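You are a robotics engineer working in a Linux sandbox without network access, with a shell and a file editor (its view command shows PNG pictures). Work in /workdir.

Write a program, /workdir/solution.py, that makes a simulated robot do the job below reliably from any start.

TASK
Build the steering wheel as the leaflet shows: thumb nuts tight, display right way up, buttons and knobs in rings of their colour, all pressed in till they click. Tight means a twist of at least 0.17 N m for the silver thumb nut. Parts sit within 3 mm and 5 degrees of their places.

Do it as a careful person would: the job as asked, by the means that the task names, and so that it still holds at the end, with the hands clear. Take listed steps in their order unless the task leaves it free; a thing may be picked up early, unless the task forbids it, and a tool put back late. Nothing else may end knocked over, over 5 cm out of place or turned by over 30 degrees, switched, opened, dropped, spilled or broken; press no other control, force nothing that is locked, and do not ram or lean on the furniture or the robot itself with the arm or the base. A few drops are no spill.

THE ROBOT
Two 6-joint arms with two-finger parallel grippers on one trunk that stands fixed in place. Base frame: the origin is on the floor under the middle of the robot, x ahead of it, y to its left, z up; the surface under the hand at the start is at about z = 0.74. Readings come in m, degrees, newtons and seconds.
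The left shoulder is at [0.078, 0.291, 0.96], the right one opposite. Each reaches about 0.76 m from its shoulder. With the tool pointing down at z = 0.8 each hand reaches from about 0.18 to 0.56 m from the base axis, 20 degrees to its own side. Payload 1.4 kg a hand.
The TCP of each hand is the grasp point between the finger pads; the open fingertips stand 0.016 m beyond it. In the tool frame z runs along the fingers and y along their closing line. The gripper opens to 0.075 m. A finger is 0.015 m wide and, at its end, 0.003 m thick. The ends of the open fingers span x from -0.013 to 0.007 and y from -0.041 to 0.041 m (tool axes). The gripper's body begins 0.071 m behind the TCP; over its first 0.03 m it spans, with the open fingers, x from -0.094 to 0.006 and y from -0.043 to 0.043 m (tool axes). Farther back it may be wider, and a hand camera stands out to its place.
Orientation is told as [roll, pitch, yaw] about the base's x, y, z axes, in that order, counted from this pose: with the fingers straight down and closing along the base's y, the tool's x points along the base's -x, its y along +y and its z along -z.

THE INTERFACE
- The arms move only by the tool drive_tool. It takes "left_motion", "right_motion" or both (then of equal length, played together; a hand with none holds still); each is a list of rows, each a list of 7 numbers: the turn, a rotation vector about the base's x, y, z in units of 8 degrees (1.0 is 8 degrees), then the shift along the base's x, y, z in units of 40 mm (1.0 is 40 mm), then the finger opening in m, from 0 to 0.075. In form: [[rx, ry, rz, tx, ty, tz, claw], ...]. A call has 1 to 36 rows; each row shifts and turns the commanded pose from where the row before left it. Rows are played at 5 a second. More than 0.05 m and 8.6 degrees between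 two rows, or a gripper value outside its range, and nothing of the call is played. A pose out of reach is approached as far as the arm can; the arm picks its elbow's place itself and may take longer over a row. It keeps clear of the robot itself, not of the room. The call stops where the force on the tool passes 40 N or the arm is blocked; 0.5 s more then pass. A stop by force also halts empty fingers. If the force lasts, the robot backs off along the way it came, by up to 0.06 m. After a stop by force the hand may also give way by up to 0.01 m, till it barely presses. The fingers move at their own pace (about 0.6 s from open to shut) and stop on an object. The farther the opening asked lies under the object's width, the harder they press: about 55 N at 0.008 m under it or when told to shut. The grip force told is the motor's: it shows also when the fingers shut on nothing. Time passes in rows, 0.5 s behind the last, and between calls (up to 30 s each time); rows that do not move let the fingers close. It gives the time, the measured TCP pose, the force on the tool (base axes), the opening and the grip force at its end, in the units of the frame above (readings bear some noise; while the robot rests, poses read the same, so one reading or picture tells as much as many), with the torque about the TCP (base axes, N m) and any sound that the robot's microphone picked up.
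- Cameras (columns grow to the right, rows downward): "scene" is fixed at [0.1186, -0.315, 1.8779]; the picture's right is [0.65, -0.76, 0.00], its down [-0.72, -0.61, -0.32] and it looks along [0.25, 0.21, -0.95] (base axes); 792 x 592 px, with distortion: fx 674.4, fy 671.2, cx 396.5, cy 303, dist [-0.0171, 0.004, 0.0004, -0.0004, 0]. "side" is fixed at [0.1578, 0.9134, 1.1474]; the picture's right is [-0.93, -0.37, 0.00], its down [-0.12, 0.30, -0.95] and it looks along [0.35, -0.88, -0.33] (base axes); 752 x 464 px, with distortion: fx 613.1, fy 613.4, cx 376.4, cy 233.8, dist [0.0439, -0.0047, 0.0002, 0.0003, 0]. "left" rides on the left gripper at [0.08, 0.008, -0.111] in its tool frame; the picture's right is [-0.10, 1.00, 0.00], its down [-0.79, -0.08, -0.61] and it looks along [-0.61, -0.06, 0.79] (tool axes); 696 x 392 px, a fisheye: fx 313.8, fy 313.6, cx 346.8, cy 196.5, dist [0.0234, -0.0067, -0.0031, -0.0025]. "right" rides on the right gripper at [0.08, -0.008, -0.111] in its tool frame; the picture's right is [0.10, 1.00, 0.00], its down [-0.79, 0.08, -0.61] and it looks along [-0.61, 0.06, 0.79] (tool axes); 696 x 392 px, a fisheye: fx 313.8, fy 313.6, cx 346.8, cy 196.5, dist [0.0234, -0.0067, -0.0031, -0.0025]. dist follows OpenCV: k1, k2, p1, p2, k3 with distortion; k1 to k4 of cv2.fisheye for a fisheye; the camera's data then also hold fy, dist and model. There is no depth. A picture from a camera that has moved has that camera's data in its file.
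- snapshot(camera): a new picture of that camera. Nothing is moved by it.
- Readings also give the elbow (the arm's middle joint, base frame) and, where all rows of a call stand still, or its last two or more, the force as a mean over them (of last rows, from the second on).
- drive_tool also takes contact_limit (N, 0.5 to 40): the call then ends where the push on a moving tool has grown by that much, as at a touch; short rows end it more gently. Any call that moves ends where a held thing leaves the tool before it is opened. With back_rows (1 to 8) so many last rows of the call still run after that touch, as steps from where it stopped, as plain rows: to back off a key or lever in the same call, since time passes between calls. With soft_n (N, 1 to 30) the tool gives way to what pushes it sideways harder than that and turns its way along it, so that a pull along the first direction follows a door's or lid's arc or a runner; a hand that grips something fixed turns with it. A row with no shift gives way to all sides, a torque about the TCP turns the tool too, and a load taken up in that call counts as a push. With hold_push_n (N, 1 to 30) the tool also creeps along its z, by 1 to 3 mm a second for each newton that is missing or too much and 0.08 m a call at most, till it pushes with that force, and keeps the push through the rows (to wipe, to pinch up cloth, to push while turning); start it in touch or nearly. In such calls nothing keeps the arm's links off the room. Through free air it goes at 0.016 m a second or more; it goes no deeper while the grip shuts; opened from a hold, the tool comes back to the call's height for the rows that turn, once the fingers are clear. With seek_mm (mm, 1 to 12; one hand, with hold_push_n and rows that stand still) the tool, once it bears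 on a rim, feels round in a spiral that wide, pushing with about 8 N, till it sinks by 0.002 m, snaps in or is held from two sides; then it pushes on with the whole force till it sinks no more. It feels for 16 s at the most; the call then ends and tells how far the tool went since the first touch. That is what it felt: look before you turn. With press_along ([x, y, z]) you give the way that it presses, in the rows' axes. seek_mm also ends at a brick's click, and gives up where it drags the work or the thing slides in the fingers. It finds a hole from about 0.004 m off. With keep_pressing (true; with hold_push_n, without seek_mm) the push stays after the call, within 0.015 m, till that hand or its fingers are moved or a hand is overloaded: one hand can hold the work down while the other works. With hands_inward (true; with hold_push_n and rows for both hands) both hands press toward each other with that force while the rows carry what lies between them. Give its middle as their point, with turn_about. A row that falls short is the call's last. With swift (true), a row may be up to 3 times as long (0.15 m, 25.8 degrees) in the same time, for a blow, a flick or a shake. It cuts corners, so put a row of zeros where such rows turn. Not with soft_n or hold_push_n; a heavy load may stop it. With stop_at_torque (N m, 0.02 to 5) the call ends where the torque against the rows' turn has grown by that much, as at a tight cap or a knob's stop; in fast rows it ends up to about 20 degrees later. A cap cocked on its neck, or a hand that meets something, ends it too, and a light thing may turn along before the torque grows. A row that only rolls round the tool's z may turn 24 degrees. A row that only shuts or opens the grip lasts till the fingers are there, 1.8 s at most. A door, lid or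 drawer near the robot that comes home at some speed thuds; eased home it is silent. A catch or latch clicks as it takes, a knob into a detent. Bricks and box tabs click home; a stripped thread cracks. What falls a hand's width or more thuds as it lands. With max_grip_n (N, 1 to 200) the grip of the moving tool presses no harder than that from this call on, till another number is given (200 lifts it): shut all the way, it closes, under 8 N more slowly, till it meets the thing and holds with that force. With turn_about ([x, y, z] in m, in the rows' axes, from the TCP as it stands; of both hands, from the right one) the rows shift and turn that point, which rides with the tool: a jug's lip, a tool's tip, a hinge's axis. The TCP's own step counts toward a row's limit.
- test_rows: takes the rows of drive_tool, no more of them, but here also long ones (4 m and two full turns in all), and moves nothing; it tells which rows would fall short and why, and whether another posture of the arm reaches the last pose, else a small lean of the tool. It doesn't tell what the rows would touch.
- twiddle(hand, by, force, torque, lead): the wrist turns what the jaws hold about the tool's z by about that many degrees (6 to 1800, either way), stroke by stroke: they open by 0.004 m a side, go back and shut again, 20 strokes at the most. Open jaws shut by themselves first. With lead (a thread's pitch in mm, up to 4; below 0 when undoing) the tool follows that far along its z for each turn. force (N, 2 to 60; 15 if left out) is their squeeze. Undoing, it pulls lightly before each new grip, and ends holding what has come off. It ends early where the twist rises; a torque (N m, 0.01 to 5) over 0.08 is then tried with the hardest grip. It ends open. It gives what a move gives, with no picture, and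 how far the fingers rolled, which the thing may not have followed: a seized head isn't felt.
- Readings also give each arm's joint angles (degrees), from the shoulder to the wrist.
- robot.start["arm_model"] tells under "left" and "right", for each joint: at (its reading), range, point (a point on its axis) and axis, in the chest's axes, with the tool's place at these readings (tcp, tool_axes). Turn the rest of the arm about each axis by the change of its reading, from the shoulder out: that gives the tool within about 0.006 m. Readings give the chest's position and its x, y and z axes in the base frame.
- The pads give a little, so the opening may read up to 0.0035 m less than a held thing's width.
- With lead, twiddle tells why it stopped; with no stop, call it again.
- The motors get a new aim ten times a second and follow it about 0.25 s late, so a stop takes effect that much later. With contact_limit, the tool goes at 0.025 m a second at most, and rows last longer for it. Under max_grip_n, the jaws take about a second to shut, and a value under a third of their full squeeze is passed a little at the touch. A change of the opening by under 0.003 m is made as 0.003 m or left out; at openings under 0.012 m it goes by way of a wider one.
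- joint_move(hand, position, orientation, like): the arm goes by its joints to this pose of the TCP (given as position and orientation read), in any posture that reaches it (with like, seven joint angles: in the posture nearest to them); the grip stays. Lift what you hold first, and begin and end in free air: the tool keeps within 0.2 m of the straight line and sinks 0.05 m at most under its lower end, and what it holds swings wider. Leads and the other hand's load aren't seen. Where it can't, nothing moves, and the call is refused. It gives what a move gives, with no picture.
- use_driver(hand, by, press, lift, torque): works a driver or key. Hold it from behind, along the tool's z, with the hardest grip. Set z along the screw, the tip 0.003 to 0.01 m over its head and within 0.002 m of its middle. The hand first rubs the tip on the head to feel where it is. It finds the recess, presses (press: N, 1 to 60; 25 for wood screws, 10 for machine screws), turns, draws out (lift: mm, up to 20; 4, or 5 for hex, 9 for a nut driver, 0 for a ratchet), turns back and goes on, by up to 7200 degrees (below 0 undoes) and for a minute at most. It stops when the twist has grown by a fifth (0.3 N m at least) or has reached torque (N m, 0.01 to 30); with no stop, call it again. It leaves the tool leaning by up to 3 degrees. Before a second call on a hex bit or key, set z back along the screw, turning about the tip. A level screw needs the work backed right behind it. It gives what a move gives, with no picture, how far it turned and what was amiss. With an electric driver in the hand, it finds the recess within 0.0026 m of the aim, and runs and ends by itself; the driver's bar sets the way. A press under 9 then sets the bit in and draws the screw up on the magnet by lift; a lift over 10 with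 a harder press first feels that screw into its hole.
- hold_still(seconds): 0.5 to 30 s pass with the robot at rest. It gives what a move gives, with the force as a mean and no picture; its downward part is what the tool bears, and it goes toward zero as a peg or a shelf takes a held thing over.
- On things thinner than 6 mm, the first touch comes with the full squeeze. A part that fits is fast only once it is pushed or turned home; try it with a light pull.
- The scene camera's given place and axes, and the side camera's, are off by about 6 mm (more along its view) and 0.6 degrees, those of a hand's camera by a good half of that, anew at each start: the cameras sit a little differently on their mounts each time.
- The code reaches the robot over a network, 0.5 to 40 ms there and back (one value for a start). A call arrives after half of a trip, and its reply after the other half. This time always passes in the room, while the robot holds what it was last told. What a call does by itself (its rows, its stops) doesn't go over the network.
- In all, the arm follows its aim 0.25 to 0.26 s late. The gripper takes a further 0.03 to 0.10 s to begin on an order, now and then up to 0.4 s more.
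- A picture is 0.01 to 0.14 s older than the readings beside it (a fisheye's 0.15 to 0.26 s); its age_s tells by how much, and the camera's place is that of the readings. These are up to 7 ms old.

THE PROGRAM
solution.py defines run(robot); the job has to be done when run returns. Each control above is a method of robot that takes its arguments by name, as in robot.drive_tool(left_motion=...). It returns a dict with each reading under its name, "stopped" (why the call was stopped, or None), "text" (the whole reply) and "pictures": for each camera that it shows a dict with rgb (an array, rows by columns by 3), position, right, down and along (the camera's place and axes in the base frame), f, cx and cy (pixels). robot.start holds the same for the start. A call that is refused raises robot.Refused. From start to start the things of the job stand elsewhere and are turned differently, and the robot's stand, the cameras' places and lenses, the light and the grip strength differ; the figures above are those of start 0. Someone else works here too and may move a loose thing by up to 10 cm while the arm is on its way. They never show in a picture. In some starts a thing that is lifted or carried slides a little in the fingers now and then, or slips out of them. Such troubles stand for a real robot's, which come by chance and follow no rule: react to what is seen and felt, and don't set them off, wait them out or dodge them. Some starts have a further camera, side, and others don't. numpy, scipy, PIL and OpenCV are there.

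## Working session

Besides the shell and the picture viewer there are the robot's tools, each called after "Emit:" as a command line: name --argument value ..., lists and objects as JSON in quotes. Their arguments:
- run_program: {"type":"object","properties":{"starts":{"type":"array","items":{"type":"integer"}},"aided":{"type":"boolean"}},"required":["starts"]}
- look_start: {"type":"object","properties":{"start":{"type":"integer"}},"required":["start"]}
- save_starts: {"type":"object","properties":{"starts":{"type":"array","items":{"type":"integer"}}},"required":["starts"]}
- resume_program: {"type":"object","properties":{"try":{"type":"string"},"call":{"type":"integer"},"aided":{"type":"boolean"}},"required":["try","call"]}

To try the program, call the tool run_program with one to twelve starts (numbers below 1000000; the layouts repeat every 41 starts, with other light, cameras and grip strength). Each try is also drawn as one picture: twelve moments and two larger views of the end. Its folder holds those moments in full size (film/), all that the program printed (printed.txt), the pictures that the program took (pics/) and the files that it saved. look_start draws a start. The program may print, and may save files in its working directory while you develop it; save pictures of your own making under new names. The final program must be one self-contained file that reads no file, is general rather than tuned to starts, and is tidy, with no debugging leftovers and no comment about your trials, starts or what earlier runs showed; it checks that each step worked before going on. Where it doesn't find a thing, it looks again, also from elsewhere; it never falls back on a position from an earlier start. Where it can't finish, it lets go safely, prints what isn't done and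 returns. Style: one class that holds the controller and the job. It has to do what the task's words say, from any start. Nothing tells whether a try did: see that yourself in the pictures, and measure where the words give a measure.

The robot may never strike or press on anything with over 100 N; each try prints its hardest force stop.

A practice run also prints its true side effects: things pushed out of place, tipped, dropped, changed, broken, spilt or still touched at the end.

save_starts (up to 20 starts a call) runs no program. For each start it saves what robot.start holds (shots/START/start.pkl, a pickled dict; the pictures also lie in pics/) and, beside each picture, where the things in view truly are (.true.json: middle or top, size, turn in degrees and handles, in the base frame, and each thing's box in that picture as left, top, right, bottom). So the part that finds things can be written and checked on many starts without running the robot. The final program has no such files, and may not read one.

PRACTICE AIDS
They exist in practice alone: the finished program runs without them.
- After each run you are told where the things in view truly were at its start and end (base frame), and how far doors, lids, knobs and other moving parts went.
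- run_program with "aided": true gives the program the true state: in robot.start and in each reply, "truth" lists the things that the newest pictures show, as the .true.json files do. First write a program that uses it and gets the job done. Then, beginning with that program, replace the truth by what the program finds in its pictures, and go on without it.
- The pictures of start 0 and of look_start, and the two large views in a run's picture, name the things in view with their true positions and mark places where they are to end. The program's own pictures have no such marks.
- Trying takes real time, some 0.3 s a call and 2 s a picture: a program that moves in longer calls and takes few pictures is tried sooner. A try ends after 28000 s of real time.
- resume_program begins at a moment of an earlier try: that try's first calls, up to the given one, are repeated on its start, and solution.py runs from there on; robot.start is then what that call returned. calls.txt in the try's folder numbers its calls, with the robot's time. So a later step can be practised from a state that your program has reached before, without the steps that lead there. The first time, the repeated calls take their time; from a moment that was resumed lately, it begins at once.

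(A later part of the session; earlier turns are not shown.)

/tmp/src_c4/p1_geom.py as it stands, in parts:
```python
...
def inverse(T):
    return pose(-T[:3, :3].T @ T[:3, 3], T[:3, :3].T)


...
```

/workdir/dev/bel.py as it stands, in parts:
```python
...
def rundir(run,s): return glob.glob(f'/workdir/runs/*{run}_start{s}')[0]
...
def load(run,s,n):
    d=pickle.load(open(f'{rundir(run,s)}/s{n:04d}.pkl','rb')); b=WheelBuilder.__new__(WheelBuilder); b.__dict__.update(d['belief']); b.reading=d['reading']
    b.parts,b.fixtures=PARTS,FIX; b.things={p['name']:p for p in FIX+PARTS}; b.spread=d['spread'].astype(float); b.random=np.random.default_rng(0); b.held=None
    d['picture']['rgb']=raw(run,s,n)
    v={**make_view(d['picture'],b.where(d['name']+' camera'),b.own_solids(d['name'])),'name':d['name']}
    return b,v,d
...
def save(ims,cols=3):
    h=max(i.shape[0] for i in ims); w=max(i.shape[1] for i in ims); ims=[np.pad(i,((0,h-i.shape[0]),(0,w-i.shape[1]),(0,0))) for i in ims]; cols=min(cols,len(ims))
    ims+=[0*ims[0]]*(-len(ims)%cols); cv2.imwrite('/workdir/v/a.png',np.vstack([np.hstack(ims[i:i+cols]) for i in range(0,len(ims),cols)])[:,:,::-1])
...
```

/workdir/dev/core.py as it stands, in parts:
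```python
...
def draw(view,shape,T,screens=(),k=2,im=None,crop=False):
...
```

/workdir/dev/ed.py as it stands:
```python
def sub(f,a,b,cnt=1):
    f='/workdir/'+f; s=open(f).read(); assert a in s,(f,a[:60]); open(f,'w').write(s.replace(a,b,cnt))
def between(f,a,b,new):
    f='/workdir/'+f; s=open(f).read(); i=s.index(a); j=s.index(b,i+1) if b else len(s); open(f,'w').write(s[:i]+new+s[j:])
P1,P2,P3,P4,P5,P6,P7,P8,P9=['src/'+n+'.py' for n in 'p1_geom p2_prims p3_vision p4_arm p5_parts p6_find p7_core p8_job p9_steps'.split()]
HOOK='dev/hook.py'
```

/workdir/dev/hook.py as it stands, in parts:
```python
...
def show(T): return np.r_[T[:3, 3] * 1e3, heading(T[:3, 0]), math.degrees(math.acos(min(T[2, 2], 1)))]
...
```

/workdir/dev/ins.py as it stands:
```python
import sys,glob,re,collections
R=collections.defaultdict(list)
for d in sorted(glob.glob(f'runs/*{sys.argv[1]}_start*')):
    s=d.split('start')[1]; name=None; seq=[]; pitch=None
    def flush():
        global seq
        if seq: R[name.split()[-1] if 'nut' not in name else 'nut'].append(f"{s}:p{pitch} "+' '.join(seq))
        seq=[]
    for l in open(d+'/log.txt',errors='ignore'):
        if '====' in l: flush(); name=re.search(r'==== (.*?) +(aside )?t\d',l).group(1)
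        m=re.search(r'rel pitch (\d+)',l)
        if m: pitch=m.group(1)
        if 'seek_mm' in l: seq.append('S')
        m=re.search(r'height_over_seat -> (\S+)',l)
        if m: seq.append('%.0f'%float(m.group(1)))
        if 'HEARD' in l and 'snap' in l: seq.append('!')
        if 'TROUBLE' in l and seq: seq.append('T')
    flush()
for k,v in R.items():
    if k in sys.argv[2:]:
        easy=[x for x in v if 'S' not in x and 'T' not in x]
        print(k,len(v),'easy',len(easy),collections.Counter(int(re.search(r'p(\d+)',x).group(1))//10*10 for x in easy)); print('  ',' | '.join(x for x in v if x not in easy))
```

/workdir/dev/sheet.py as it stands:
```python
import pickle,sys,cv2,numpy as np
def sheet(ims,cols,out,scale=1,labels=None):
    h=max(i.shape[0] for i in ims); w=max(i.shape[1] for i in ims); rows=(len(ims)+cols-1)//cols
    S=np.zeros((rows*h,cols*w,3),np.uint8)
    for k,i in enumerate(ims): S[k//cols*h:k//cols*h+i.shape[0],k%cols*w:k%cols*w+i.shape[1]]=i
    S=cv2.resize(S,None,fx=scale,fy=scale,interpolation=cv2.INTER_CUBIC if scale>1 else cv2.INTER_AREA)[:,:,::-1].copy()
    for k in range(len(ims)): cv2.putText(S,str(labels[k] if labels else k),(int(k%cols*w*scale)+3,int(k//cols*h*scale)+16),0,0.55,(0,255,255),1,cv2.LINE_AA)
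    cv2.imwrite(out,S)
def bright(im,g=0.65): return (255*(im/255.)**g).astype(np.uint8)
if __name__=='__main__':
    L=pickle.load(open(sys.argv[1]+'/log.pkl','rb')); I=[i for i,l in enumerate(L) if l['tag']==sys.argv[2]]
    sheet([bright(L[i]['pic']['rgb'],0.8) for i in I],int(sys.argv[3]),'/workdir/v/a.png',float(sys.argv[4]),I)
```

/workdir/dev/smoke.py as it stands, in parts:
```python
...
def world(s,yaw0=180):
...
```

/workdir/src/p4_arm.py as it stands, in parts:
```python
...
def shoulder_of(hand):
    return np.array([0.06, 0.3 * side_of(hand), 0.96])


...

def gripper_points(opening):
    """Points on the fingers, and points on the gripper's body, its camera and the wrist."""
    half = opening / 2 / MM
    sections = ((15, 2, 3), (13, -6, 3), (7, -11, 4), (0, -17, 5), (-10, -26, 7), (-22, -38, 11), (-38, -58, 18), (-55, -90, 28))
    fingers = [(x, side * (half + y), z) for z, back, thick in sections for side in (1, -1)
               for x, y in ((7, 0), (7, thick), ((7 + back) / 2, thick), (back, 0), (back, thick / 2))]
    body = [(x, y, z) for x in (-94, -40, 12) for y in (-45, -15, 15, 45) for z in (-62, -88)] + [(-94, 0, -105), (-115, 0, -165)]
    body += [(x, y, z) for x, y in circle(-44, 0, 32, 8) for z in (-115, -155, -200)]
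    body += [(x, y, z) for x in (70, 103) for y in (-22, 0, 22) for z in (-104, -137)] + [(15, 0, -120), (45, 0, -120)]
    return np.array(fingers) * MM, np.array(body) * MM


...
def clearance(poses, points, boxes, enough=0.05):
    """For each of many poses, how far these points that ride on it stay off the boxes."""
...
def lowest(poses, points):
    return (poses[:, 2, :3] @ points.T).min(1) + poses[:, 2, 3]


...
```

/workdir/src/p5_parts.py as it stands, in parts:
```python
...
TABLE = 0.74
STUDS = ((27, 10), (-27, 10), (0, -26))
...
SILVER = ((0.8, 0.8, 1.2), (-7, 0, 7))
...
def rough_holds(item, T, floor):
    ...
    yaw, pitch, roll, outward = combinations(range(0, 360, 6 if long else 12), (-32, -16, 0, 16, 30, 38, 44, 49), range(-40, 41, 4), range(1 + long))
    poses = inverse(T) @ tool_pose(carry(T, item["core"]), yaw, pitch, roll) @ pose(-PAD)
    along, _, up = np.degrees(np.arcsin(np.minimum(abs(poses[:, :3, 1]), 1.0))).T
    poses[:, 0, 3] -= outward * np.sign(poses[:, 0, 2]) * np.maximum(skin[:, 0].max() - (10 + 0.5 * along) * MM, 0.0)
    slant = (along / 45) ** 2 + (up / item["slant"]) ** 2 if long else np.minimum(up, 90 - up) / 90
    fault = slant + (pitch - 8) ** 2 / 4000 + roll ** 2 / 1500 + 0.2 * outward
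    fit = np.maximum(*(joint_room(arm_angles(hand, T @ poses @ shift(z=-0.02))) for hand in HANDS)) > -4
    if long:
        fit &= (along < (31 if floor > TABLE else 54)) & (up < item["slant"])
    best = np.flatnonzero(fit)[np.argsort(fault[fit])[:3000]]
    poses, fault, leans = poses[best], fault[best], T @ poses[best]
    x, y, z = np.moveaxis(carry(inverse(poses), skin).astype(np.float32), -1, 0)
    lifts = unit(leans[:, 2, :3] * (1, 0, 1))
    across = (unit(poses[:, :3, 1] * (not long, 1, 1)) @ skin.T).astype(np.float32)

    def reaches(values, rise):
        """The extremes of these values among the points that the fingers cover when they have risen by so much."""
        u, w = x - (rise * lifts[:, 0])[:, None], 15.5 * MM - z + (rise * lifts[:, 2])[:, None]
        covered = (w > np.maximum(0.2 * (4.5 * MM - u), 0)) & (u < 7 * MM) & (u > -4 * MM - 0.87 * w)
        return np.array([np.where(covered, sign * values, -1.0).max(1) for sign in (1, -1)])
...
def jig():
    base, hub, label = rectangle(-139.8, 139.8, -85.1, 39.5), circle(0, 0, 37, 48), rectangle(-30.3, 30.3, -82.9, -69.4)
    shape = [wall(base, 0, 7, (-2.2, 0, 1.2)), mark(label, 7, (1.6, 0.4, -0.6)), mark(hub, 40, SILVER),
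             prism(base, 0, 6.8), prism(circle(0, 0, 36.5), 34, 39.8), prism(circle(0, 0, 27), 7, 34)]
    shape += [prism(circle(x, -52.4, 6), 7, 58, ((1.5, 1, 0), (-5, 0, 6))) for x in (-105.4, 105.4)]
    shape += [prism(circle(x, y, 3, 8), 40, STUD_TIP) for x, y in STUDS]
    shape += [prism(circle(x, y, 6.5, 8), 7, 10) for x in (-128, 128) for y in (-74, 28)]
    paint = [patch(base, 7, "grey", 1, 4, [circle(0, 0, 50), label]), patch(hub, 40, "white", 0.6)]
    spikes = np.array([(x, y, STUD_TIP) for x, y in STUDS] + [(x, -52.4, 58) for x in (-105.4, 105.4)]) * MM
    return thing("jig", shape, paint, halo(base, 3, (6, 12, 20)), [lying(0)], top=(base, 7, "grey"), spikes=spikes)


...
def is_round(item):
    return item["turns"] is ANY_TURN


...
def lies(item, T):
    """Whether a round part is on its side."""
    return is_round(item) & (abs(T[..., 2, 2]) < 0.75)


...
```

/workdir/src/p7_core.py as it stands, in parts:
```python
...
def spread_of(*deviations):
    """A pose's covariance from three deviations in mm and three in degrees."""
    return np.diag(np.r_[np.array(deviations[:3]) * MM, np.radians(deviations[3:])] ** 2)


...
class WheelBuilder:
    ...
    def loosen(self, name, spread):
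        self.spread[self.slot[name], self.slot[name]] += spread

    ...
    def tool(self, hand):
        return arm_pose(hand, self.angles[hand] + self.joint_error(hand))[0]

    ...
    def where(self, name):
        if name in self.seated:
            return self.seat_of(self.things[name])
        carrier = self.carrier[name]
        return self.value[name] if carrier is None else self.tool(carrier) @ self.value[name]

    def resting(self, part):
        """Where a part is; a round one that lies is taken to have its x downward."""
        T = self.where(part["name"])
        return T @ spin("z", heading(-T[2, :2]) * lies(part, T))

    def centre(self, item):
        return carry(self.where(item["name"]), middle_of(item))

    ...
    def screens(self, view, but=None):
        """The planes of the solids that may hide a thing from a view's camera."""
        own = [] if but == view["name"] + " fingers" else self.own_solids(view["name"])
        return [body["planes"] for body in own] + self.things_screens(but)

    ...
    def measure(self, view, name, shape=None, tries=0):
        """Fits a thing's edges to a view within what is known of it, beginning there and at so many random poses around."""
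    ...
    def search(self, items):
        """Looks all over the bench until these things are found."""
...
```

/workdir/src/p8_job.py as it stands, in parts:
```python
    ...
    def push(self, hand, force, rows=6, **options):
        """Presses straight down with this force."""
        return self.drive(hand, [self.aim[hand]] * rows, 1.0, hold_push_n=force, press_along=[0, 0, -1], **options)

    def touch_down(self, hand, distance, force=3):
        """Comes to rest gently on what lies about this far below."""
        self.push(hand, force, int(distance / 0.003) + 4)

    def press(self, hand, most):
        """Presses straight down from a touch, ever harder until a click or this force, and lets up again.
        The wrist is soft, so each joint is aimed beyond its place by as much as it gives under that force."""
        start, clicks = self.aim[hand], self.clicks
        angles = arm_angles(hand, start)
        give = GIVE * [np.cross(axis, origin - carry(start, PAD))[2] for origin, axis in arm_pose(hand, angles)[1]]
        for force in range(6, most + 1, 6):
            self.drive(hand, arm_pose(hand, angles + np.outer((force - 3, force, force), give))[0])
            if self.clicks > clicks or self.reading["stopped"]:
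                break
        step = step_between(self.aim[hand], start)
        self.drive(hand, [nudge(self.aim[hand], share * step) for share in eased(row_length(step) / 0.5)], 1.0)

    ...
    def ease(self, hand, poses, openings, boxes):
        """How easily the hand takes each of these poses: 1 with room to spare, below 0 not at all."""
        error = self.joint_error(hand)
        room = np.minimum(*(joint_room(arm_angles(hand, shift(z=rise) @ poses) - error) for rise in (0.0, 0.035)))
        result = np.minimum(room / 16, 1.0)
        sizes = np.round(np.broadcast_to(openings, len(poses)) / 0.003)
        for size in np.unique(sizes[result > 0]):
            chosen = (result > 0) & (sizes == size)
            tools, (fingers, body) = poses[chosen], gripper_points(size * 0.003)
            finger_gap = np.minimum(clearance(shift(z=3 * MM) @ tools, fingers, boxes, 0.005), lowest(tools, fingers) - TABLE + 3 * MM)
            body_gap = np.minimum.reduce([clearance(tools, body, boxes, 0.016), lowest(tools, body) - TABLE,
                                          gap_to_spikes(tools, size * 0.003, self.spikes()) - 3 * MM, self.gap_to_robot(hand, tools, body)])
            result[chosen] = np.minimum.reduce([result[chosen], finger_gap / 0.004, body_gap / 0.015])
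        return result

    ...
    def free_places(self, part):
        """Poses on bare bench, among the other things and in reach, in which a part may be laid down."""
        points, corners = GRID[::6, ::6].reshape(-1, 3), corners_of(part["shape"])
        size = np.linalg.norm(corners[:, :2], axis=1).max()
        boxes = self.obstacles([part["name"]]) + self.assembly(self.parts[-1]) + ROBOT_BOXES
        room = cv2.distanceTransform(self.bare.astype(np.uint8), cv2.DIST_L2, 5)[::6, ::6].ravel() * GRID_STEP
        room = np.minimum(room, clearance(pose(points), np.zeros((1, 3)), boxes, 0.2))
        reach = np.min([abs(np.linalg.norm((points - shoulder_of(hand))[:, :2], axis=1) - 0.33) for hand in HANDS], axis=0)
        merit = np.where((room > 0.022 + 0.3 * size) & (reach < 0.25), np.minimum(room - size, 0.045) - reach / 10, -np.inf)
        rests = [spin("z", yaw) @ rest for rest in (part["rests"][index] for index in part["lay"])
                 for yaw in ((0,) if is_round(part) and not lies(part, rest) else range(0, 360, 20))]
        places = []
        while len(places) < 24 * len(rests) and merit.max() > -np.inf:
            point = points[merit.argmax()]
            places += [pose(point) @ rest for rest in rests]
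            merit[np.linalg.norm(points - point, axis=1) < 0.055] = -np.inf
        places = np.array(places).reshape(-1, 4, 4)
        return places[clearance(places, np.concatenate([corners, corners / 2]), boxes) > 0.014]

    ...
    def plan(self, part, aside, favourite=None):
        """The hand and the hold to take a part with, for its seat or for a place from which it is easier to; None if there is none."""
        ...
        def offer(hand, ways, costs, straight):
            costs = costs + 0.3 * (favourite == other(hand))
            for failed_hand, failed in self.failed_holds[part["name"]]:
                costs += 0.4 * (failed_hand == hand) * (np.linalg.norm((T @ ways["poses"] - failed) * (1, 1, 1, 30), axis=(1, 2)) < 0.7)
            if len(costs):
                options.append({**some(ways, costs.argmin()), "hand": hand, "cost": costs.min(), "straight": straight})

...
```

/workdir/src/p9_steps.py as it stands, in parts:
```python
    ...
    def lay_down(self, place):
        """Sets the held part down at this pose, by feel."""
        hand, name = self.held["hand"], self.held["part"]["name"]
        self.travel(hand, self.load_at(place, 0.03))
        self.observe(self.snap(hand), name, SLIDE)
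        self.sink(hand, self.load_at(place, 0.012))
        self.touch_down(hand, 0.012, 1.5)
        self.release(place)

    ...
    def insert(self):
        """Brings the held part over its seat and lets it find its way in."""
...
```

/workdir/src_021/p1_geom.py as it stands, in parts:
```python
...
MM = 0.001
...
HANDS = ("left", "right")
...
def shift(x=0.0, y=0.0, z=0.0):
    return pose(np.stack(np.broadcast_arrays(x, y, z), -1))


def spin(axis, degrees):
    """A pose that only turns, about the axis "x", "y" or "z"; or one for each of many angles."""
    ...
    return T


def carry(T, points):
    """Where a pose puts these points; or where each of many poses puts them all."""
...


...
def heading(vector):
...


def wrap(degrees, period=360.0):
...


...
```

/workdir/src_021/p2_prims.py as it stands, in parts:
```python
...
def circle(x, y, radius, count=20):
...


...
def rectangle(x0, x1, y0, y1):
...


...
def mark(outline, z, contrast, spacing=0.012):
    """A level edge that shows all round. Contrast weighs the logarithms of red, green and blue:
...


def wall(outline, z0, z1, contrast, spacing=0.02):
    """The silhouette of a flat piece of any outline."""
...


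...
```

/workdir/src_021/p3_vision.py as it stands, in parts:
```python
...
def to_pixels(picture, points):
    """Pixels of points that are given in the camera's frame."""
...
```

```bash
cd /workdir && cat dev/scan.py; cat dev/smoke.py | head -60; ls shots | tr '\n' ' '; ls *.txt dev/*.txt 2>/dev/null
```

```text
import sys,os,json,time
sys.path.insert(0,'/workdir/dev')
from core import *
exec(open('/workdir/dev/hook.py').read().split("NAMES = ")[1].split("def show")[0].join(["NAMES = ",""]))
def truth(s):
    seen={}
    for f in sorted(glob.glob(f'/workdir/shots/{s}/pics/*.true.json')):
        d=json.load(open(f))
        for t in (d if isinstance(d,list) else d['things']): seen[(t['name'],tuple(t['centre']))]=t
    return list(seen.values())
for s in sys.argv[1:]:
    st=pickle.load(open(f'/workdir/shots/{s}/start.pkl','rb'))
    class R:
        start=st
        def snapshot(self,camera): return st
    b=WheelBuilder(R()); v=b.snap('scene'); sc={}; note=b.note
    def n2(view,o): sc[o['item']['name']]=(o['score'],o['rest']); note(view,o)
    b.note=n2; t=time.time(); b.spot(v,b.fixtures+b.parts); L=truth(s); bad=[]
    for p in b.parts:
        n=p['name']
        if n in NAMES and n in b.known:
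            P=carry(b.where(n),np.array(NAMES[n][1])*MM); d=min([np.linalg.norm(P-t['centre']) for t in L if t['name']==NAMES[n][0]],default=0)
            if d>.035: bad.append(f'{n} {d*1e3:.0f} {sc[n][0]:.2f}')
    print(s,'%.0fs'%(time.time()-t),'missing',[n for n in b.things if n not in b.known],'BAD',bad,[(round(sc[n][0],2),int(sc[n][1])) for n in ('left grip','right grip') if n in sc],flush=True)
    im=cv2.resize(bright(v['picture']['rgb'],.8),None,fx=2,fy=2,interpolation=cv2.INTER_CUBIC); cs=[]
    for n in ('left grip','right grip'):
        if n in b.known:
            v['camera']=b.where('scene camera'); i2=draw(v,b.things[n]['shape'],b.where(n),im=im.copy()); c=to_pixels(v['picture'],carry(inverse(v['camera']),b.centre(b.things[n])))*2
            cs.append(cv2.getRectSubPix(i2,(130,130),tuple(map(float,c))))
        else: cs.append(np.zeros((130,130,3),np.uint8))
    cv2.imwrite(f'/tmp/scan{int(s):02d}.png',np.hstack(cs)[:,:,::-1])
"""runs the job against a perfect stand-in robot without pictures"""
import sys,os,pickle,glob,json,time
os.makedirs('/tmp/smoke',exist_ok=True); os.chdir('/tmp/smoke')
exec(compile(''.join(open(f).read() for f in sorted(glob.glob('/workdir/src/p*.py')))+'\n'+open('/workdir/dev/hook.py').read(),'src','exec'))
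PICS=False
def truth(s):
    seen={}
    for f in sorted(glob.glob(f'/workdir/shots/{s}/pics/*.true.json')):
        d=json.load(open(f))
        for t in (d if isinstance(d,list) else d['things']): seen[(t['name'],tuple(t['centre']))]=t
    return list(seen.values())
class Fake:
    class Refused(Exception): pass
    def __init__(s,st): s.start=st; s.T={h:told_tool(st,h) for h in HANDS}; s.w={h:.075 for h in HANDS}; s.t=0; s.b=None; s.n=0; s.worst=9
    def drive_tool(s,**k):
        h='left' if 'left_motion' in k else 'right'; m=3 if k.get('swift') else 1; r={'stopped':None}
        assert 1<=len(k[h+'_motion'])<=36
        for row in k[h+'_motion']:
            row=np.array(row); assert np.linalg.norm(row[:3])*8<8.6*m and np.linalg.norm(row[3:6])*.04<.05*m and 0<=row[6]<=.075,row
            s.T[h]=nudge(s.T[h],np.r_[row[3:6]*.04,np.radians(row[:3]*8)]); s.w[h]=row[6]; s.t+=.2
            if joint_room(arm_angles(h,s.T[h]))<-1: say('BEYOND',np.degrees(arm_angles(h,s.T[h])))
        s.t+=.5
        if len(k[h+'_motion'])==3 and not np.any(np.abs(k[h+'_motion'][2][:6])>1e-9) and s.b.pressing: r['heard']='snap'
        for g in HANDS:
            r[g+'_position']=s.T[g][:3,3]; r[g+'_orientation']=Rotation.from_matrix((s.T[g]@TOOL_DOWN)[:3,:3]).as_euler('xyz',degrees=True)
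            r[g+'_grip_width']=(.021 if .012<s.w[g]<.02 else s.w[g]) if s.w[g]>0 else s.want; r[g+'_gripper_force']=24; r[g+'_contact_force']=[0,0,0]; r[g+'_torque']=[0,0,.5*(0<s.w[g]<.016)]
        r['time']=s.t; s.last=r; return r
    def hold_still(s,seconds): return {k:v for k,v in s.last.items() if k!='heard'}
def world(s,yaw0=180):
    st=pickle.load(open(f'/workdir/shots/{s}/start.pkl','rb')); f=Fake(st); f.want=.02; b=WheelBuilder(f); out,b.bare=pickle.load(open(f'/workdir/dev/worlds/world{s}.pkl','rb')); L=truth(s)
    if 'jig' not in out:
        J={0:(.487,-.043),8:(.44,-.11),12:(.49,-.05),20:(.44,-.14),21:(.44,-.04),24:(.44,.0),33:(.49,-.1),37:(.44,-.1),34:(.49,0)}[s]; out['jig']=shift(*J,TABLE)@spin('z',-90)
    for n,d in (('rack',shift(0,-.198)),('tray',shift(.31,.01)),('leaflet',shift(0,.195)@b.fixtures[3]['rests'][0])): out.setdefault(n,out['jig']@d)
    for p in b.parts:
        n=p['name']
        if n not in NAMES: continue
        t=[t for t in L if t['name']==NAMES[n][0]][int(n[-1])-1 if 'nut' in n else 0]
        if t['tilt']>30: out[n]=pose(t['centre'])@spin('z',t['yaw']+yaw0)@spin('y',t['tilt'])@shift(z=-.0005)
        else: out[n]=pose(t['centre'])@spin('z',t['yaw'])@pose(-np.array(NAMES[n][1])*MM)
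    b.known=set(out)
    for n,P in out.items(): b.believe(n,P,spread_of(1,1,1,1,1,1))
    b.snap=lambda c:{'name':c}; b.observe=lambda *a,**k:True; b.measure=lambda *a,**k:{'merit':1.0}
    b.inspect=lambda h,p:b.look_at(h,b.centre(p)); b.search=lambda items:None
    b.seen_at_seat=lambda *a:np.zeros(6); b.height_over_seat=lambda:0.0
    pick=b.pick
    def pick2(p,w):
        f.want=(w['widths'] if 'lying' in w else p['holds']['widths'][0] if not is_round(p) or abs(w['poses'][2,1])<.6 else w['widths'])-.001; pick(p,w)
    b.pick=pick2; f.b=b; b.pressing=False; press=b.press
    def press2(h,m): b.pressing=True; press(h,m); b.pressing=False
    b.press=press2
    return b
if __name__=='__main__':
    for s in sys.argv[1:]:
        _log=open(f'log{s}.txt','w'); _state['fails']={}; t=time.time(); b=world(int(s)); b.run(); print(s,'robot time %.0f'%b.reading['time'],'calls',_state['calls'],'cpu %.0f'%(time.time()-t),flush=True)
0 1 10 11 12 13 14 15 16 17 18 19 2 20 21 22 23 24 25 26 27 28 29 3 30 31 32 33 34 35 36 37 38 39 4 40 41 42 43 44 5 6 7 8 82 83 9 
```

```bash
cd /workdir && cat > dev/far.py <<'E'
import sys
sys.path.insert(0,'/workdir/dev')
from smoke import *
for s in sys.argv[1:]:
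    b=world(int(s))
    for p in b.parts:
        n=p['name']
        if n not in b.known: continue
        c=b.centre(p); h=min(HANDS,key=lambda h:np.linalg.norm(c-shoulder_of(h))); out=(c-shoulder_of(h))[:2]; d=np.linalg.norm(out)
        if d>0.585:
            w=b.plan(p,False); T=b.where(n)
            if w is None or w['cost']>3.2: print(s,n,'d%.0f'%(d*1e3),'yaw%.0f'%wrap(heading(T[:3,0])-heading(np.r_[out,0])),'tilt%.0f z%.0f'%(show(T)[4],T[2,3]*1e3),None if w is None else '%.1f'%w['cost'],flush=True)
E
(python dev/far.py $(seq 0 2 40) > /tmp/far0.txt 2>&1 &) ; python dev/far.py $(seq 1 2 39) > /tmp/far1.txt 2>&1; sleep 20; sort -n /tmp/far0.txt /tmp/far1.txt
```

```text
2 right grip d697 yaw-110 tilt0 z748 3.9
4 spacer d670 yaw93 tilt0 z740 None
9 left grip d746 yaw94 tilt0 z748 None
9 right grip d851 yaw-151 tilt0 z748 None
11 gold knob d711 yaw94 tilt0 z748 4.7
11 left grip d681 yaw-114 tilt0 z748 3.6
13 clamp plate d731 yaw106 tilt0 z740 None
13 left grip d721 yaw41 tilt0 z748 3.6
16 left grip d696 yaw49 tilt0 z748 4.1
16 right grip d699 yaw102 tilt0 z748 3.9
26 display d635 yaw-81 tilt0 z752 3.6
27 display d687 yaw115 tilt0 z748 3.8
30 spacer d681 yaw-86 tilt0 z740 None
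32 left grip d693 yaw-91 tilt0 z748 4.0
38 display d654 yaw-74 tilt0 z752 4.1
38 left grip d726 yaw-140 tilt0 z748 3.6
39 display d638 yaw-68 tilt0 z752 3.5
39 spacer d679 yaw157 tilt0 z740 None
40 display d653 yaw-78 tilt0 z752 4.2
40 right grip d697 yaw-35 tilt0 z748 3.7
```

```bash
cd /workdir && python - <<'E'
import re,glob,numpy as np
out={}
for f in sorted(glob.glob('runs/02[13]_*/log.txt')):
    name=None; rel=False
    for l in open(f):
        if '====' in l: name=l.split('====')[1].split()[:2]; name=name[1] if name[0] not in('display','spacer') else name[0]; rel=False; hs=None
        if 'height_over_seat' in l: hs=float(l.split('->')[1])
        if 'release' in l: rel=True
        m=re.search(r'seen_at_seat -> \(array\(\[(.*?)\]',l)
        if m and rel: out.setdefault(name,[]).append((float(m[1].split(',')[2]),hs)); rel=False
for k,v in out.items(): print(k,len(v),'confirm',np.percentile([a for a,b in v],[0,3,10,50,90,97,100]).round(1),'in-hand',np.percentile([b for a,b in v if b is not None],[0,10,50,90,97,100]).round(1))
print(sorted(a for a,b in out['nut'])[:8])
E
python dev/ins.py 023 button knob nut grip display 2>&1 | tail -12 | cut -c1-200
python - <<'E'
import re,glob,numpy as np
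out={}
for f in sorted(glob.glob('/workdir/runs/023_*/log.txt')):
    for l in open(f):
        m=re.search(r'spot ([lr]) (.*?) (\d\.\d\d) p(\S+) e(\S+) r(\S+)',l)
        if m:
            k=m[2].split()[-1] if 'nut' not in m[2] else 'nut'
            out.setdefault((k,m[6]),[]).append(float(m[5]))
for k,v in sorted(out.items()): print(k,len(v),np.percentile(v,[0,5,20,50]).round(2))
E
```

```text
bar 20 confirm [-1.5 -1.4 -1.2  0.   0.2  0.2  0.3] in-hand [-14.4  -0.4   0.4   4.6   7.2   9.3]
spacer 19 confirm [-1.6 -1.5 -0.8  0.3  0.7  1.   1.2] in-hand [-0.8 -0.6  0.1  5.2 10.  14.6]
plate 34 confirm [-2.1 -1.6 -0.9 -0.1  0.6  0.9  1. ] in-hand [-1.4 -0.9 -0.2  5.2  7.   8.5]
nut 46 confirm [-2.3  4.8  6.   6.6  7.1  7.4  9.7] in-hand [-3.2  4.1  6.8  8.1  8.6  8.7]
button 75 confirm [-2.7 -1.6 -0.9  0.5  1.6  2.8  3.4] in-hand [-9.8 -2.1  1.1  5.7 11.3 12.7]
knob 26 confirm [0.  0.1 0.2 0.3 0.6 2.  3.6] in-hand [-1.7  0.6  1.8  3.9  4.3  4.3]
display 11 confirm [0.  0.  0.1 1.7 1.9 2.  2. ] in-hand [-0.4  0.6  2.3  5.6  6.   6.2]
grip 22 confirm [-1.2 -1.  -0.5  1.   2.2  2.4  2.7] in-hand [-0.7 -0.4  1.3  3.5  4.   4.6]
[-2.3, 4.3, 5.7, 5.9, 5.9, 6.0, 6.1, 6.1]
nut 25 easy 12 Counter({30: 4, 10: 4, 20: 4})
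   43:p36 6 T | 44:p16 11 S 4 | 50:p20 6 T | 50:p16 7 T | 65:p8 12 S 6 | 65:p12 12 S 6 | 67:p32 7 T | 68:p20 12 S 4 | 68:p16 12 S 5 | 68:p20 11 S 5 | 80:p36 13 S 9 T | 80:p40 4 T | 81:p32 13 S 13 6
button 47 easy 24 Counter({50: 12, 60: 5, 40: 3, 70: 2, 30: 1, 10: 1})
   43:p58 -0 T | 43:p66 12 S 3 T | 43:p70 40 S 47 T | 44:p66 12 S 1 ! | 50:p70 17 S 6 ! | 50:p50 11 S 6 ! | 65:p46 11 S 10 12 S 6 ! | 65:p70 10 S 5 ! | 65:p50 7 T | 67:p70 12 S 2 ! | 67:p66 13 S 3 ! |
knob 17 easy 10 Counter({0: 3, 20: 3, 30: 2, 10: 2})
   43:p24 8 S 1 ! | 44:p8 7 S 1 ! | 65:p8 5 S 1 ! | 67:p40 7 S -0 ! | 81:p28 8 S 1 ! | 81:p16 7 S 7 T | 81:p46 9 S 8 10 S 4 !
display 10 easy 3 Counter({50: 3})
   44:p40 8 S 3 ! | 65:p24 8 S 3 ! | 68:p29 8 S 4 ! | 80:p50 8 S 8 8 S 7 7 S 12 T T | 80:p50 8 S 6 8 S 6 8 S 6 T T | 80:p50 8 S 7 8 S 7 7 S 8 T | 81:p49 8 S 7 7 S 1 !
grip 15 easy 5 Counter({10: 2, 30: 1, 0: 1, 50: 1})
   43:p24 8 S 1 ! | 43:p24 8 S 1 ! | 44:p20 7 S 1 ! | 65:p20 8 S 1 ! | 65:p8 5 S -1 ! | 67:p20 6 S 0 ! | 67:p28 2 ! T | 68:p8 6 S 6 13 S 17 6 S 11 T | 68:p12 6 S 6 5 S -0 ! | 80:p24 7 S 1 !
('bar', '-1') 2 [0.36 0.36 0.36 0.36]
('bar', '0') 15 [0.61 0.64 0.71 0.82]
('button', '-1') 6 [0.95 0.97 1.02 1.02]
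('button', '0') 56 [0.68 0.78 0.84 0.96]
('button', '1') 49 [0.28 0.36 0.7  0.8 ]
('button', '3') 6 [0.83 0.84 0.86 0.92]
('display', '-1') 6 [0.97 0.98 0.99 0.99]
('display', '0') 11 [0.62 0.76 0.92 0.97]
('display', '1') 1 [0.77 0.77 0.77 0.77]
('display', '2') 2 [0.92 0.92 0.92 0.93]
('grip', '-1') 1 [1.02 1.02 1.02 1.02]
('grip', '0') 30 [0.66 0.69 0.85 0.96]
('grip', '1') 1 [0.84 0.84 0.84 0.84]
('grip', '2') 1 [0.95 0.95 0.95 0.95]
('grip', '3') 1 [0.9 0.9 0.9 0.9]
('knob', '-1') 9 [0.88 0.89 0.97 1.02]
('knob', '0') 8 [0.98 0.98 0.99 1.  ]
('knob', '1') 1 [0.8 0.8 0.8 0.8]
('leaflet', '0') 1 [0.63 0.63 0.63 0.63]
('nut', '-1') 1 [1.01 1.01 1.01 1.01]
('nut', '0') 25 [0.84 0.86 0.95 1.01]
('plate', '0') 41 [0.44 0.64 0.86 0.92]
('spacer', '0') 15 [0.78 0.81 0.93 0.98]
```

```bash
cd /workdir && cp -r src src_023 && python - <<'E'
import sys; sys.path.insert(0,'dev')
from ed import *
# ---- arm
between(P4,'def gripper_points(opening):','    body = [(x, y, z) for x in (-94, -40, 12)','''def gripper_points(opening):
    """Points on the fingers' tips, on the rest of the fingers, and on the gripper's body, its camera and the wrist."""
    half = opening / 2 / MM
    sections = ((15, 2, 3), (13, -6, 3), (7, -11, 4), (0, -17, 5), (-5, -22, 6), (-10, -26, 7), (-16, -32, 9), (-22, -38, 11),
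                (-30, -48, 14), (-38, -58, 18), (-46, -73, 23), (-55, -90, 28))
    fingers = np.array([(x, side * (half + y), z) for z, back, thick in sections for side in (1, -1)
                        for x, y in ((7, 0), (7, thick), ((7 + back) / 2, thick), (back, 0), (back, thick / 2))]) * MM
''')
sub(P4,"    return np.array(fingers) * MM, np.array(body) * MM","    return fingers[fingers[:, 2] > 0], fingers[fingers[:, 2] <= 0], np.array(body) * MM")
sub(P8,'''            tools, (fingers, body) = poses[chosen], gripper_points(size * 0.003)
            finger_gap = np.minimum(clearance(shift(z=3 * MM) @ tools, fingers, boxes, 0.005), lowest(tools, fingers) - TABLE + 3 * MM)
''','''            tools, (tips, shanks, body) = poses[chosen], gripper_points(size * 0.003)
            finger_gap = np.minimum.reduce([clearance(shift(z=3 * MM) @ tools, tips, boxes, 0.005), lowest(tools, tips) - TABLE + 3 * MM,
                                            clearance(tools, shanks, boxes, 0.005), lowest(tools, shanks) - TABLE + 1 * MM])
''')
sub(P8,"costs += 0.4 * (failed_hand == hand)","costs += 0.8 * (failed_hand == hand)")
between(P8,'    def touch_down(self','    def press(self','''    def touch_down(self, hand, distance):
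        """Comes to rest gently on what lies about this far below."""
        floor, rows = self.tool(hand)[2, 3] - distance - 0.012, int(distance / 0.003) + 4
        for _ in range(10):
            height = self.tool(hand)[2, 3]
            self.push(hand, 3, rows)
            rows = 6
            if not floor < self.tool(hand)[2, 3] < height - 1.5 * MM:
                return

''')
sub(P9,"self.touch_down(hand, 0.012, 1.5)","self.touch_down(hand, 0.012)")
# ---- lay poses
sub(P8,'''        rests = [spin("z", yaw) @ rest for rest in (part["rests"][index] for index in part["lay"])
                 for yaw in ((0,) if is_round(part) and not lies(part, rest) else range(0, 360, 20))]
''','''        rests = [part["rests"][index] for index in part["lay"]]
        if is_round(part) and self.resting(part)[2, 2] < -0.5:
            rests.append(shift(z=2 * MM) @ rests[1] @ spin("y", 13))
        rests = [spin("z", yaw) @ rest for rest in rests for yaw in ((0,) if is_round(part) and not lies(part, rest) else range(0, 360, 20))]
''')
sub(P5,'''        fit &= (along < (31 if floor > TABLE else 54)) & (up < item["slant"])
''','''        fit &= (along < (31 if floor > TABLE else 54)) & (up < item["slant"])
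    elif T[2, 2] < -0.75:
        fit &= (pitch < -30) | (pitch > 40)
''')
# ---- jig, triangles
sub(P5,"shape = [wall(base, 0, 7, (-2.2, 0, 1.2)), mark(label, 7, (1.6, 0.4, -0.6)), mark(hub, 40, SILVER),",
       "shape = [wall(base, 0, 7, ((-2.2, 0, 1.2), (-3, 0, 3))), mark(label, 7, (1.6, 0.4, -0.6)), wall(hub, 34, 40, SILVER, 0.012),")
E
cat dev/bel.py; sed -n 60,150p src/p3_vision.py
```

```text
from core import *
import os,functools
PARTS=make_parts(); FIX=make_fixtures()
@functools.lru_cache(None)
def picmap(d):
    a=sorted(int(os.path.basename(f)[1:5]) for f in glob.glob(d+'/s[0-9]*.pkl'))
    b=sorted((int(os.path.basename(f).split('_')[0]),f) for f in glob.glob(d+'/pics/*.png') if not os.path.basename(f).startswith('000_'))
    return dict(zip(a,[f for _,f in b[len(b)-len(a):]]))
def rundir(run,s): return glob.glob(f'/workdir/runs/*{run}_start{s}')[0]
def raw(run,s,n): return cv2.imread(picmap(rundir(run,s))[n])[:,:,::-1].copy()
def load(run,s,n):
    d=pickle.load(open(f'{rundir(run,s)}/s{n:04d}.pkl','rb')); b=WheelBuilder.__new__(WheelBuilder); b.__dict__.update(d['belief']); b.reading=d['reading']
    b.parts,b.fixtures=PARTS,FIX; b.things={p['name']:p for p in FIX+PARTS}; b.spread=d['spread'].astype(float); b.random=np.random.default_rng(0); b.held=None
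    d['picture']['rgb']=raw(run,s,n)
    v={**make_view(d['picture'],b.where(d['name']+' camera'),b.own_solids(d['name'])),'name':d['name']}
    return b,v,d
def rect(v,T,x0,x1,y0,y1,k=3):
    X,Y=np.meshgrid(np.arange(x0,x1,1/k),np.arange(y1,y0,-1/k))
    P=carry(T,np.stack([X,Y,0*X],-1)*MM); px=to_pixels(v['picture'],carry(inverse(v['camera']),P))
    return cv2.remap(v['picture']['rgb'],px[...,0].astype(np.float32),px[...,1].astype(np.float32),cv2.INTER_CUBIC)
def grid(im,x0,x1,y0,y1,k=3,step=20):
    im=im.copy()
    for x in range(int(np.ceil(x0/step))*step,x1,step): cv2.line(im,(int((x-x0)*k),0),(int((x-x0)*k),8),(255,255,0)); cv2.putText(im,str(x),(int((x-x0)*k)-10,20),0,.35,(255,255,0))
    for y in range(int(np.ceil(y0/step))*step,y1,step): cv2.line(im,(0,int((y1-y)*k)),(8,int((y1-y)*k)),(255,255,0)); cv2.putText(im,str(y),(10,int((y1-y)*k)+4),0,.35,(255,255,0))
    return im
def save(ims,cols=3):
    h=max(i.shape[0] for i in ims); w=max(i.shape[1] for i in ims); ims=[np.pad(i,((0,h-i.shape[0]),(0,w-i.shape[1]),(0,0))) for i in ims]; cols=min(cols,len(ims))
    ims+=[0*ims[0]]*(-len(ims)%cols); cv2.imwrite('/workdir/v/a.png',np.vstack([np.hstack(ims[i:i+cols]) for i in range(0,len(ims),cols)])[:,:,::-1])
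def crop(im,x0,y0,x1,y1,z,g=.6): return cv2.resize((255*(im[y0:y1,x0:x1]/255.)**g).astype(np.uint8),None,fx=z,fy=z,interpolation=cv2.INTER_CUBIC)
        crossing = room / slope
    enter = np.where(slope < 0, crossing, 0.0).max(1)
    leave = np.where(slope >= 0, crossing, np.inf).min(1)
    distance = np.linalg.norm(points - eye, axis=1)
    return (enter < leave) & (enter < 1 - 2.5 * max(margin, 0) / distance)


def visible_edges(shape, eye):
    """Points on the edges of a shape that an eye (in its frame) sees: place, direction and contrast."""
    found = []
    for feature in shape:
        kind, corners = feature["kind"], feature["points"]
        if feature["contrast"] is None:
            continue
        spacing = np.linalg.norm(corners.mean(0) - eye) * feature["spacing"]
        if kind == "solid":
            look = unit(corners.mean(0) - eye)
            across = unit(np.cross(look, np.eye(3)[np.argmin(abs(look))]))
            rays = corners - eye
            flat = np.stack([rays @ across, rays @ np.cross(across, look)], 1) / np.maximum(rays @ look, 1e-3)[:, None]
            points, directions = along_loop(corners[ConvexHull(flat).vertices], spacing)
        else:
            points, directions = along_loop(corners, spacing)
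            if np.cross(corners, np.roll(corners, -1, axis=0)).sum(0) @ (eye - corners.mean(0)) < 0:
                continue
            if kind == "wall":
                facing = np.einsum("ij,ij->i", np.cross(directions, UP), eye - points) > 0
                points = points - np.outer(facing * feature["depth"], UP)
        keep = np.ones(len(points), bool)
        for other in shape:
            if other["kind"] == "solid" and other is not feature:
                keep &= ~hidden(eye, points, other["planes"], -0.4 * MM)
        found.append((points[keep], directions[keep], np.broadcast_to(feature["contrast"], (keep.sum(), 2, 3))))
    if not found:
        return np.zeros((0, 3)), np.zeros((0, 3)), np.zeros((0, 2, 3))
    return tuple(np.concatenate(column) for column in zip(*found))


def edge_table(view, shape, T, screens, reach):
    """Searches across each visible edge of a shape at pose T for steps of the expected contrast.

    Gives how each edge point moves across its edge with the pose and with a swelling of all outlines
    (pixels), and the offsets and weights of the steps that were found.
    """
    picture, to_camera = view["picture"], inverse(view["camera"])
    eye = view["camera"][:3, 3]
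    points, directions, contrast = visible_edges(shape, carry(inverse(T), eye))
    points, directions = carry(T, points), directions @ T[:3, :3].T
    pixels = to_pixels(picture, carry(to_camera, points))
    keep = in_picture(picture, pixels, 4)
    for planes in screens:
        keep &= ~hidden(eye, points, planes, 1.2 * MM)
    points, directions, contrast, pixels = points[keep], directions[keep], contrast[keep], pixels[keep]
    if len(points) < 6:
        return None
    rate = np.stack([to_pixels(picture, carry(to_camera, points + 1e-5 * axis)) - pixels for axis in np.eye(3)], 2) / 1e-5
    tangent = unit(np.einsum("ijk,ik->ij", rate, directions))
    outward = np.stack([-tangent[:, 1], tangent[:, 0]], 1)
    push = np.einsum("ij,ijk->ik", outward, rate)
    jacobian = np.column_stack([push, np.cross(points - T[:3, 3], push), np.ones(len(points))])
    run = np.arange(-reach - 2, reach + 3)
    spots = pixels[:, None] + run[None, :, None] * outward[:, None]
    colours = sum(sample(view["image"], spots + side * tangent[:, None]) for side in (-1.2, 0, 1.2)) / 3
    steepness = np.linalg.norm(colours[:, 2:] - colours[:, :-2], axis=2)
    before, here, after = steepness[:, :-2], steepness[:, 1:-1], steepness[:, 2:]
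    peak = (here > before) & (here >= after) & in_picture(picture, spots[:, 2:-2], 2)
    offsets = run[2:-2] + np.clip(0.5 * (before - after) / np.minimum(before - 2 * here + after, -1e-9), -0.5, 0.5)
    logs = np.log(colours + 0.04)
    strength = np.einsum("ijk,ilk->ijl", logs[:, :-4] - logs[:, 4:], contrast).max(2)
    weights = peak * np.clip(1.4 * strength - 0.4, 0, 1)
    return {"jacobian": jacobian, "offsets": offsets, "weights": weights, "points": points,
            "pixels": pixels, "outward": outward, "keep": keep}


def settle_edges(table, prior, lag, widths):
    """The pose step that lays the edges on their likeliest steps, in ever narrower windows."""
    jacobian, step = table["jacobian"], np.zeros(7)
    swelling = np.diag([0, 0, 0, 0, 0, 0, 1.0])
    for width in widths:
        misses = table["offsets"] - (jacobian @ step)[:, None]
        belief = table["weights"] * np.exp(-0.5 * (misses / width) ** 2)
        total = belief.sum(1)
        trust = total / (total + 0.15)
        aims = (belief * table["offsets"]).sum(1) / (total + 1e-9)
        weight = trust / max(width, 1.0) ** 2
        information = jacobian.T @ (jacobian * weight[:, None]) + swelling
        step = np.linalg.solve(information + np.pad(prior, (0, 1)), jacobian.T @ (weight * aims) + np.r_[prior @ lag, 0])
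    information = information[:6, :6] - np.outer(information[:6, 6], information[6, :6]) / information[6, 6]
    return step[:6], information, trust
```

```bash
cd /workdir && cat > dev/jigcmp.py <<'E'
import sys,re; sys.path.insert(0,'/workdir/dev')
from bel import *
new=FIX[0]['shape']; base,hub=rectangle(-139.8,139.8,-85.1,39.5),circle(0,0,37,48)
old=[wall(base,0,7,(-2.2,0,1.2)),new[1],mark(hub,40,SILVER)]+new[3:]
V={'old':old,'hue':[new[0]]+old[1:],'new':new}
for s in sys.argv[1:]:
    ns=[int(m[1]) for l in open(rundir('023',s)+'/log.txt') if (m:=re.match(r'\[(\d+)\]\s+see . jig',l))]
    ns=sorted(set(ns))[:40:2]; res={k:[] for k in V}
    for n in ns:
        b,v,d=load('023',s,n); b.loosen('jig',spread_of(2,2,1,.3,.3,.5))
        for k,sh in V.items():
            f=b.measure(v,'jig',sh,3); res[k].append(np.r_[f['share'],f['count'],(carry(f['pose'],(0,0,.08))-carry(b.where('jig'),(0,0,.08)))*1e3])
    print(s,len(ns),*[f"| {k} share {np.percentile(np.array(r)[:,0],[10,50]).round(2)} mean {np.array(r)[:,2:].mean(0).round(1)} sd {np.array(r)[:,2:].std(0).round(1)}" for k,r in res.items()],flush=True)
E
python dev/jigcmp.py 42 41 44 49 65 67 81
```

```text
42 20 | old share [0.27 0.82] mean [-0.4  1.9 -1.2] sd [4.4 7.3 4.4] | hue share [0.4  0.89] mean [-1.7  0.1 -6.1] sd [ 5.6  8.2 13.5] | new share [0.27 0.97] mean [ 4.3 -1.6  0.4] sd [9.8 4.2 6.1]
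41 15 | old share [0.76 0.8 ] mean [-1.9 -1.2  0.1] sd [5.  2.4 3.7] | hue share [0.77 0.82] mean [-1.9 -1.2  0.1] sd [5.  2.5 3.7] | new share [0.78 0.82] mean [-2.  -1.   0.1] sd [4.9 2.5 3.8]
44 17 | old share [0.56 0.87] mean [1.5 0.5 2.8] sd [4.8 3.1 6.8] | hue share [0.34 0.88] mean [0.7 1.6 2.5] sd [4.2 4.  6.3] | new share [0.82 0.89] mean [0.6 1.1 2.3] sd [6.4 3.7 7.4]
49 11 | old share [0.82 0.88] mean [-1.5 -1.4 -0.4] sd [1.6 2.6 1.4] | hue share [0.85 0.93] mean [-1.5 -1.4 -0.5] sd [1.6 2.6 1.4] | new share [0.85 0.9 ] mean [-1.5 -1.   0.2] sd [1.6 2.6 1.4]
65 20 | old share [0.81 0.86] mean [ 1.1 -0.7  0.2] sd [3.6 4.9 3. ] | hue share [0.82 0.88] mean [ 1.1 -0.7  0.2] sd [3.6 4.9 3. ] | new share [0.75 0.88] mean [1.  0.1 1.1] sd [3.3 2.7 5.5]
67 16 | old share [0.78 0.87] mean [ 0.2 -0.3  0.7] sd [1.4 1.2 5.3] | hue share [0.79 0.87] mean [ 0.2 -0.3  0.7] sd [1.5 1.2 5.3] | new share [0.79 0.87] mean [ 0.2 -0.4  0.5] sd [1.4 1.1 5.3]
81 16 | old share [0.74 0.84] mean [ 2.6 -2.8 -3.4] sd [ 7.4  7.4 11.8] | hue share [0.77 0.84] mean [ 2.2 -0.6  1.6] sd [ 7.4  2.7 10.7] | new share [0.76 0.85] mean [ 2.2 -0.6  1.5] sd [ 7.4  2.6 10.7]
```

```bash
cd /workdir && grep -n "height_over_seat" runs/023_start42/log.txt | head -2; grep "see . jig" runs/023_start42/log.txt | sed -n '13,20p' | cut -c1-150; grep -n "^def draw" -A10 dev/core.py
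```

```text
133:[93]   height_over_seat -> 38.0
138:[95]   height_over_seat -> 38.1
[49]    see r jig ok 0.84/0.84 n249 [ 1.7 -1.7  2.1 -0.3 -0.1  0. ] sd [4.  4.1 3.3 0.5 0.7 0.6] 
[52]    see r jig ok 0.79/0.80 n67 [ 1.4  1.7  1.2 -0.1 -0.2  0.4] sd [3.8 3.7 3.1 0.5 0.6 0.6] 
[85]    see r jig ok 0.85/0.88 n142 [-1.  -1.1  2.4 -0.4  0.  -0.1] sd [3.9 4.  3.  0.5 0.6 0.6] 
[87]    see r jig ok 0.81/0.82 n133 [-0.6 -0.7  0.7 -0.2  0.1 -0.2] sd [1.8 1.6 1.4 0.3 0.3 0.2] 
[89]    see r jig ok 0.79/0.80 n128 [-1.1 -0.5 -0.4 -0.1  0.1 -0.1] sd [1.5 1.2 1.3 0.2 0.3 0.2] 
[93]    see r jig ok 0.75/0.78 n119 [-2.8 -0.5  1.5 -0.  -0.1 -0.3] sd [3.8 3.7 3.4 0.5 0.7 0.5] 
[95]    see r jig ok 0.74/0.77 n125 [-2.9 -0.8  1.8 -0.1 -0.1 -0.3] sd [3.9 4.  3.5 0.6 0.7 0.6] 
[98]    see r jig ok 0.84/0.84 n144 [ 0.7  1.1  1.6 -0.1 -0.   0.1] sd [2.9 2.7 2.5 0.4 0.5 0.4] 
21:def draw(view,shape,T,screens=(),k=2,im=None,crop=False):
22-    if im is None: im=cv2.resize(bright(view['picture']['rgb'],.8),None,fx=k,fy=k,interpolation=cv2.INTER_CUBIC)
23-    t=edge_table(view,shape,T,screens,3)
24-    if t is None: return im
25-    ok=(t['weights']*np.exp(-.5*(t['offsets']/.8)**2)).sum(1)>.2
26-    for p,o in zip(t['pixels'],ok): cv2.circle(im,tuple(np.round(((p+.5)*k-.5)*8).astype(int)),8,(0,255,0) if o else (255,0,255),-1,cv2.LINE_AA,3)
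27-    if crop:
28-        c=(t['pixels'].min(0)+t['pixels'].max(0))/2*k; im=cv2.getRectSubPix(im,(crop,crop),tuple(map(float,c)))
29-    return im
30-def cov(*s): 
31-    s=np.array(s,float); return np.diag(np.r_[s[:3]*MM,np.radians(s[3:])]**2)
```

```bash
cd /workdir && cat > /tmp/j.py <<'E'
import sys; sys.path.insert(0,'/workdir/dev')
from bel import *
ims=[]
for n in (87,89):
    b,v,d=load('023','42',n); b.loosen('jig',spread_of(1.5,1.5,1,.2,.2,.5)); f=b.measure(v,'jig',None,6); print(n,f['share'],f['count'],f['step'][:3]*1e3)
    im=draw(v,FIX[0]['shape'],f['pose'],b.screens(v,'jig')); 
    c=to_pixels(v['picture'],carry(inverse(v['camera']),carry(f['pose'],(0,0,.05))))*2
    for x,y in STUDS:
        p=to_pixels(v['picture'],carry(inverse(v['camera']),carry(f['pose'],np.array([(x,y,40),(x,y,82)])*MM)))*2+.5; cv2.line(im,tuple(p[0].round().astype(int)),tuple(p[1].round().astype(int)),(255,0,0),1)
    ims.append(cv2.getRectSubPix(im,(700,560),tuple(map(float,c))))
save(ims)
E
python /tmp/j.py
```

```text
87 0.9793911925199251 133 [ 1.28904503  0.12717844 -1.58410754]
89 0.9708782299908237 130 [ 0.88679926  0.43294957 -2.8718481 ]
```

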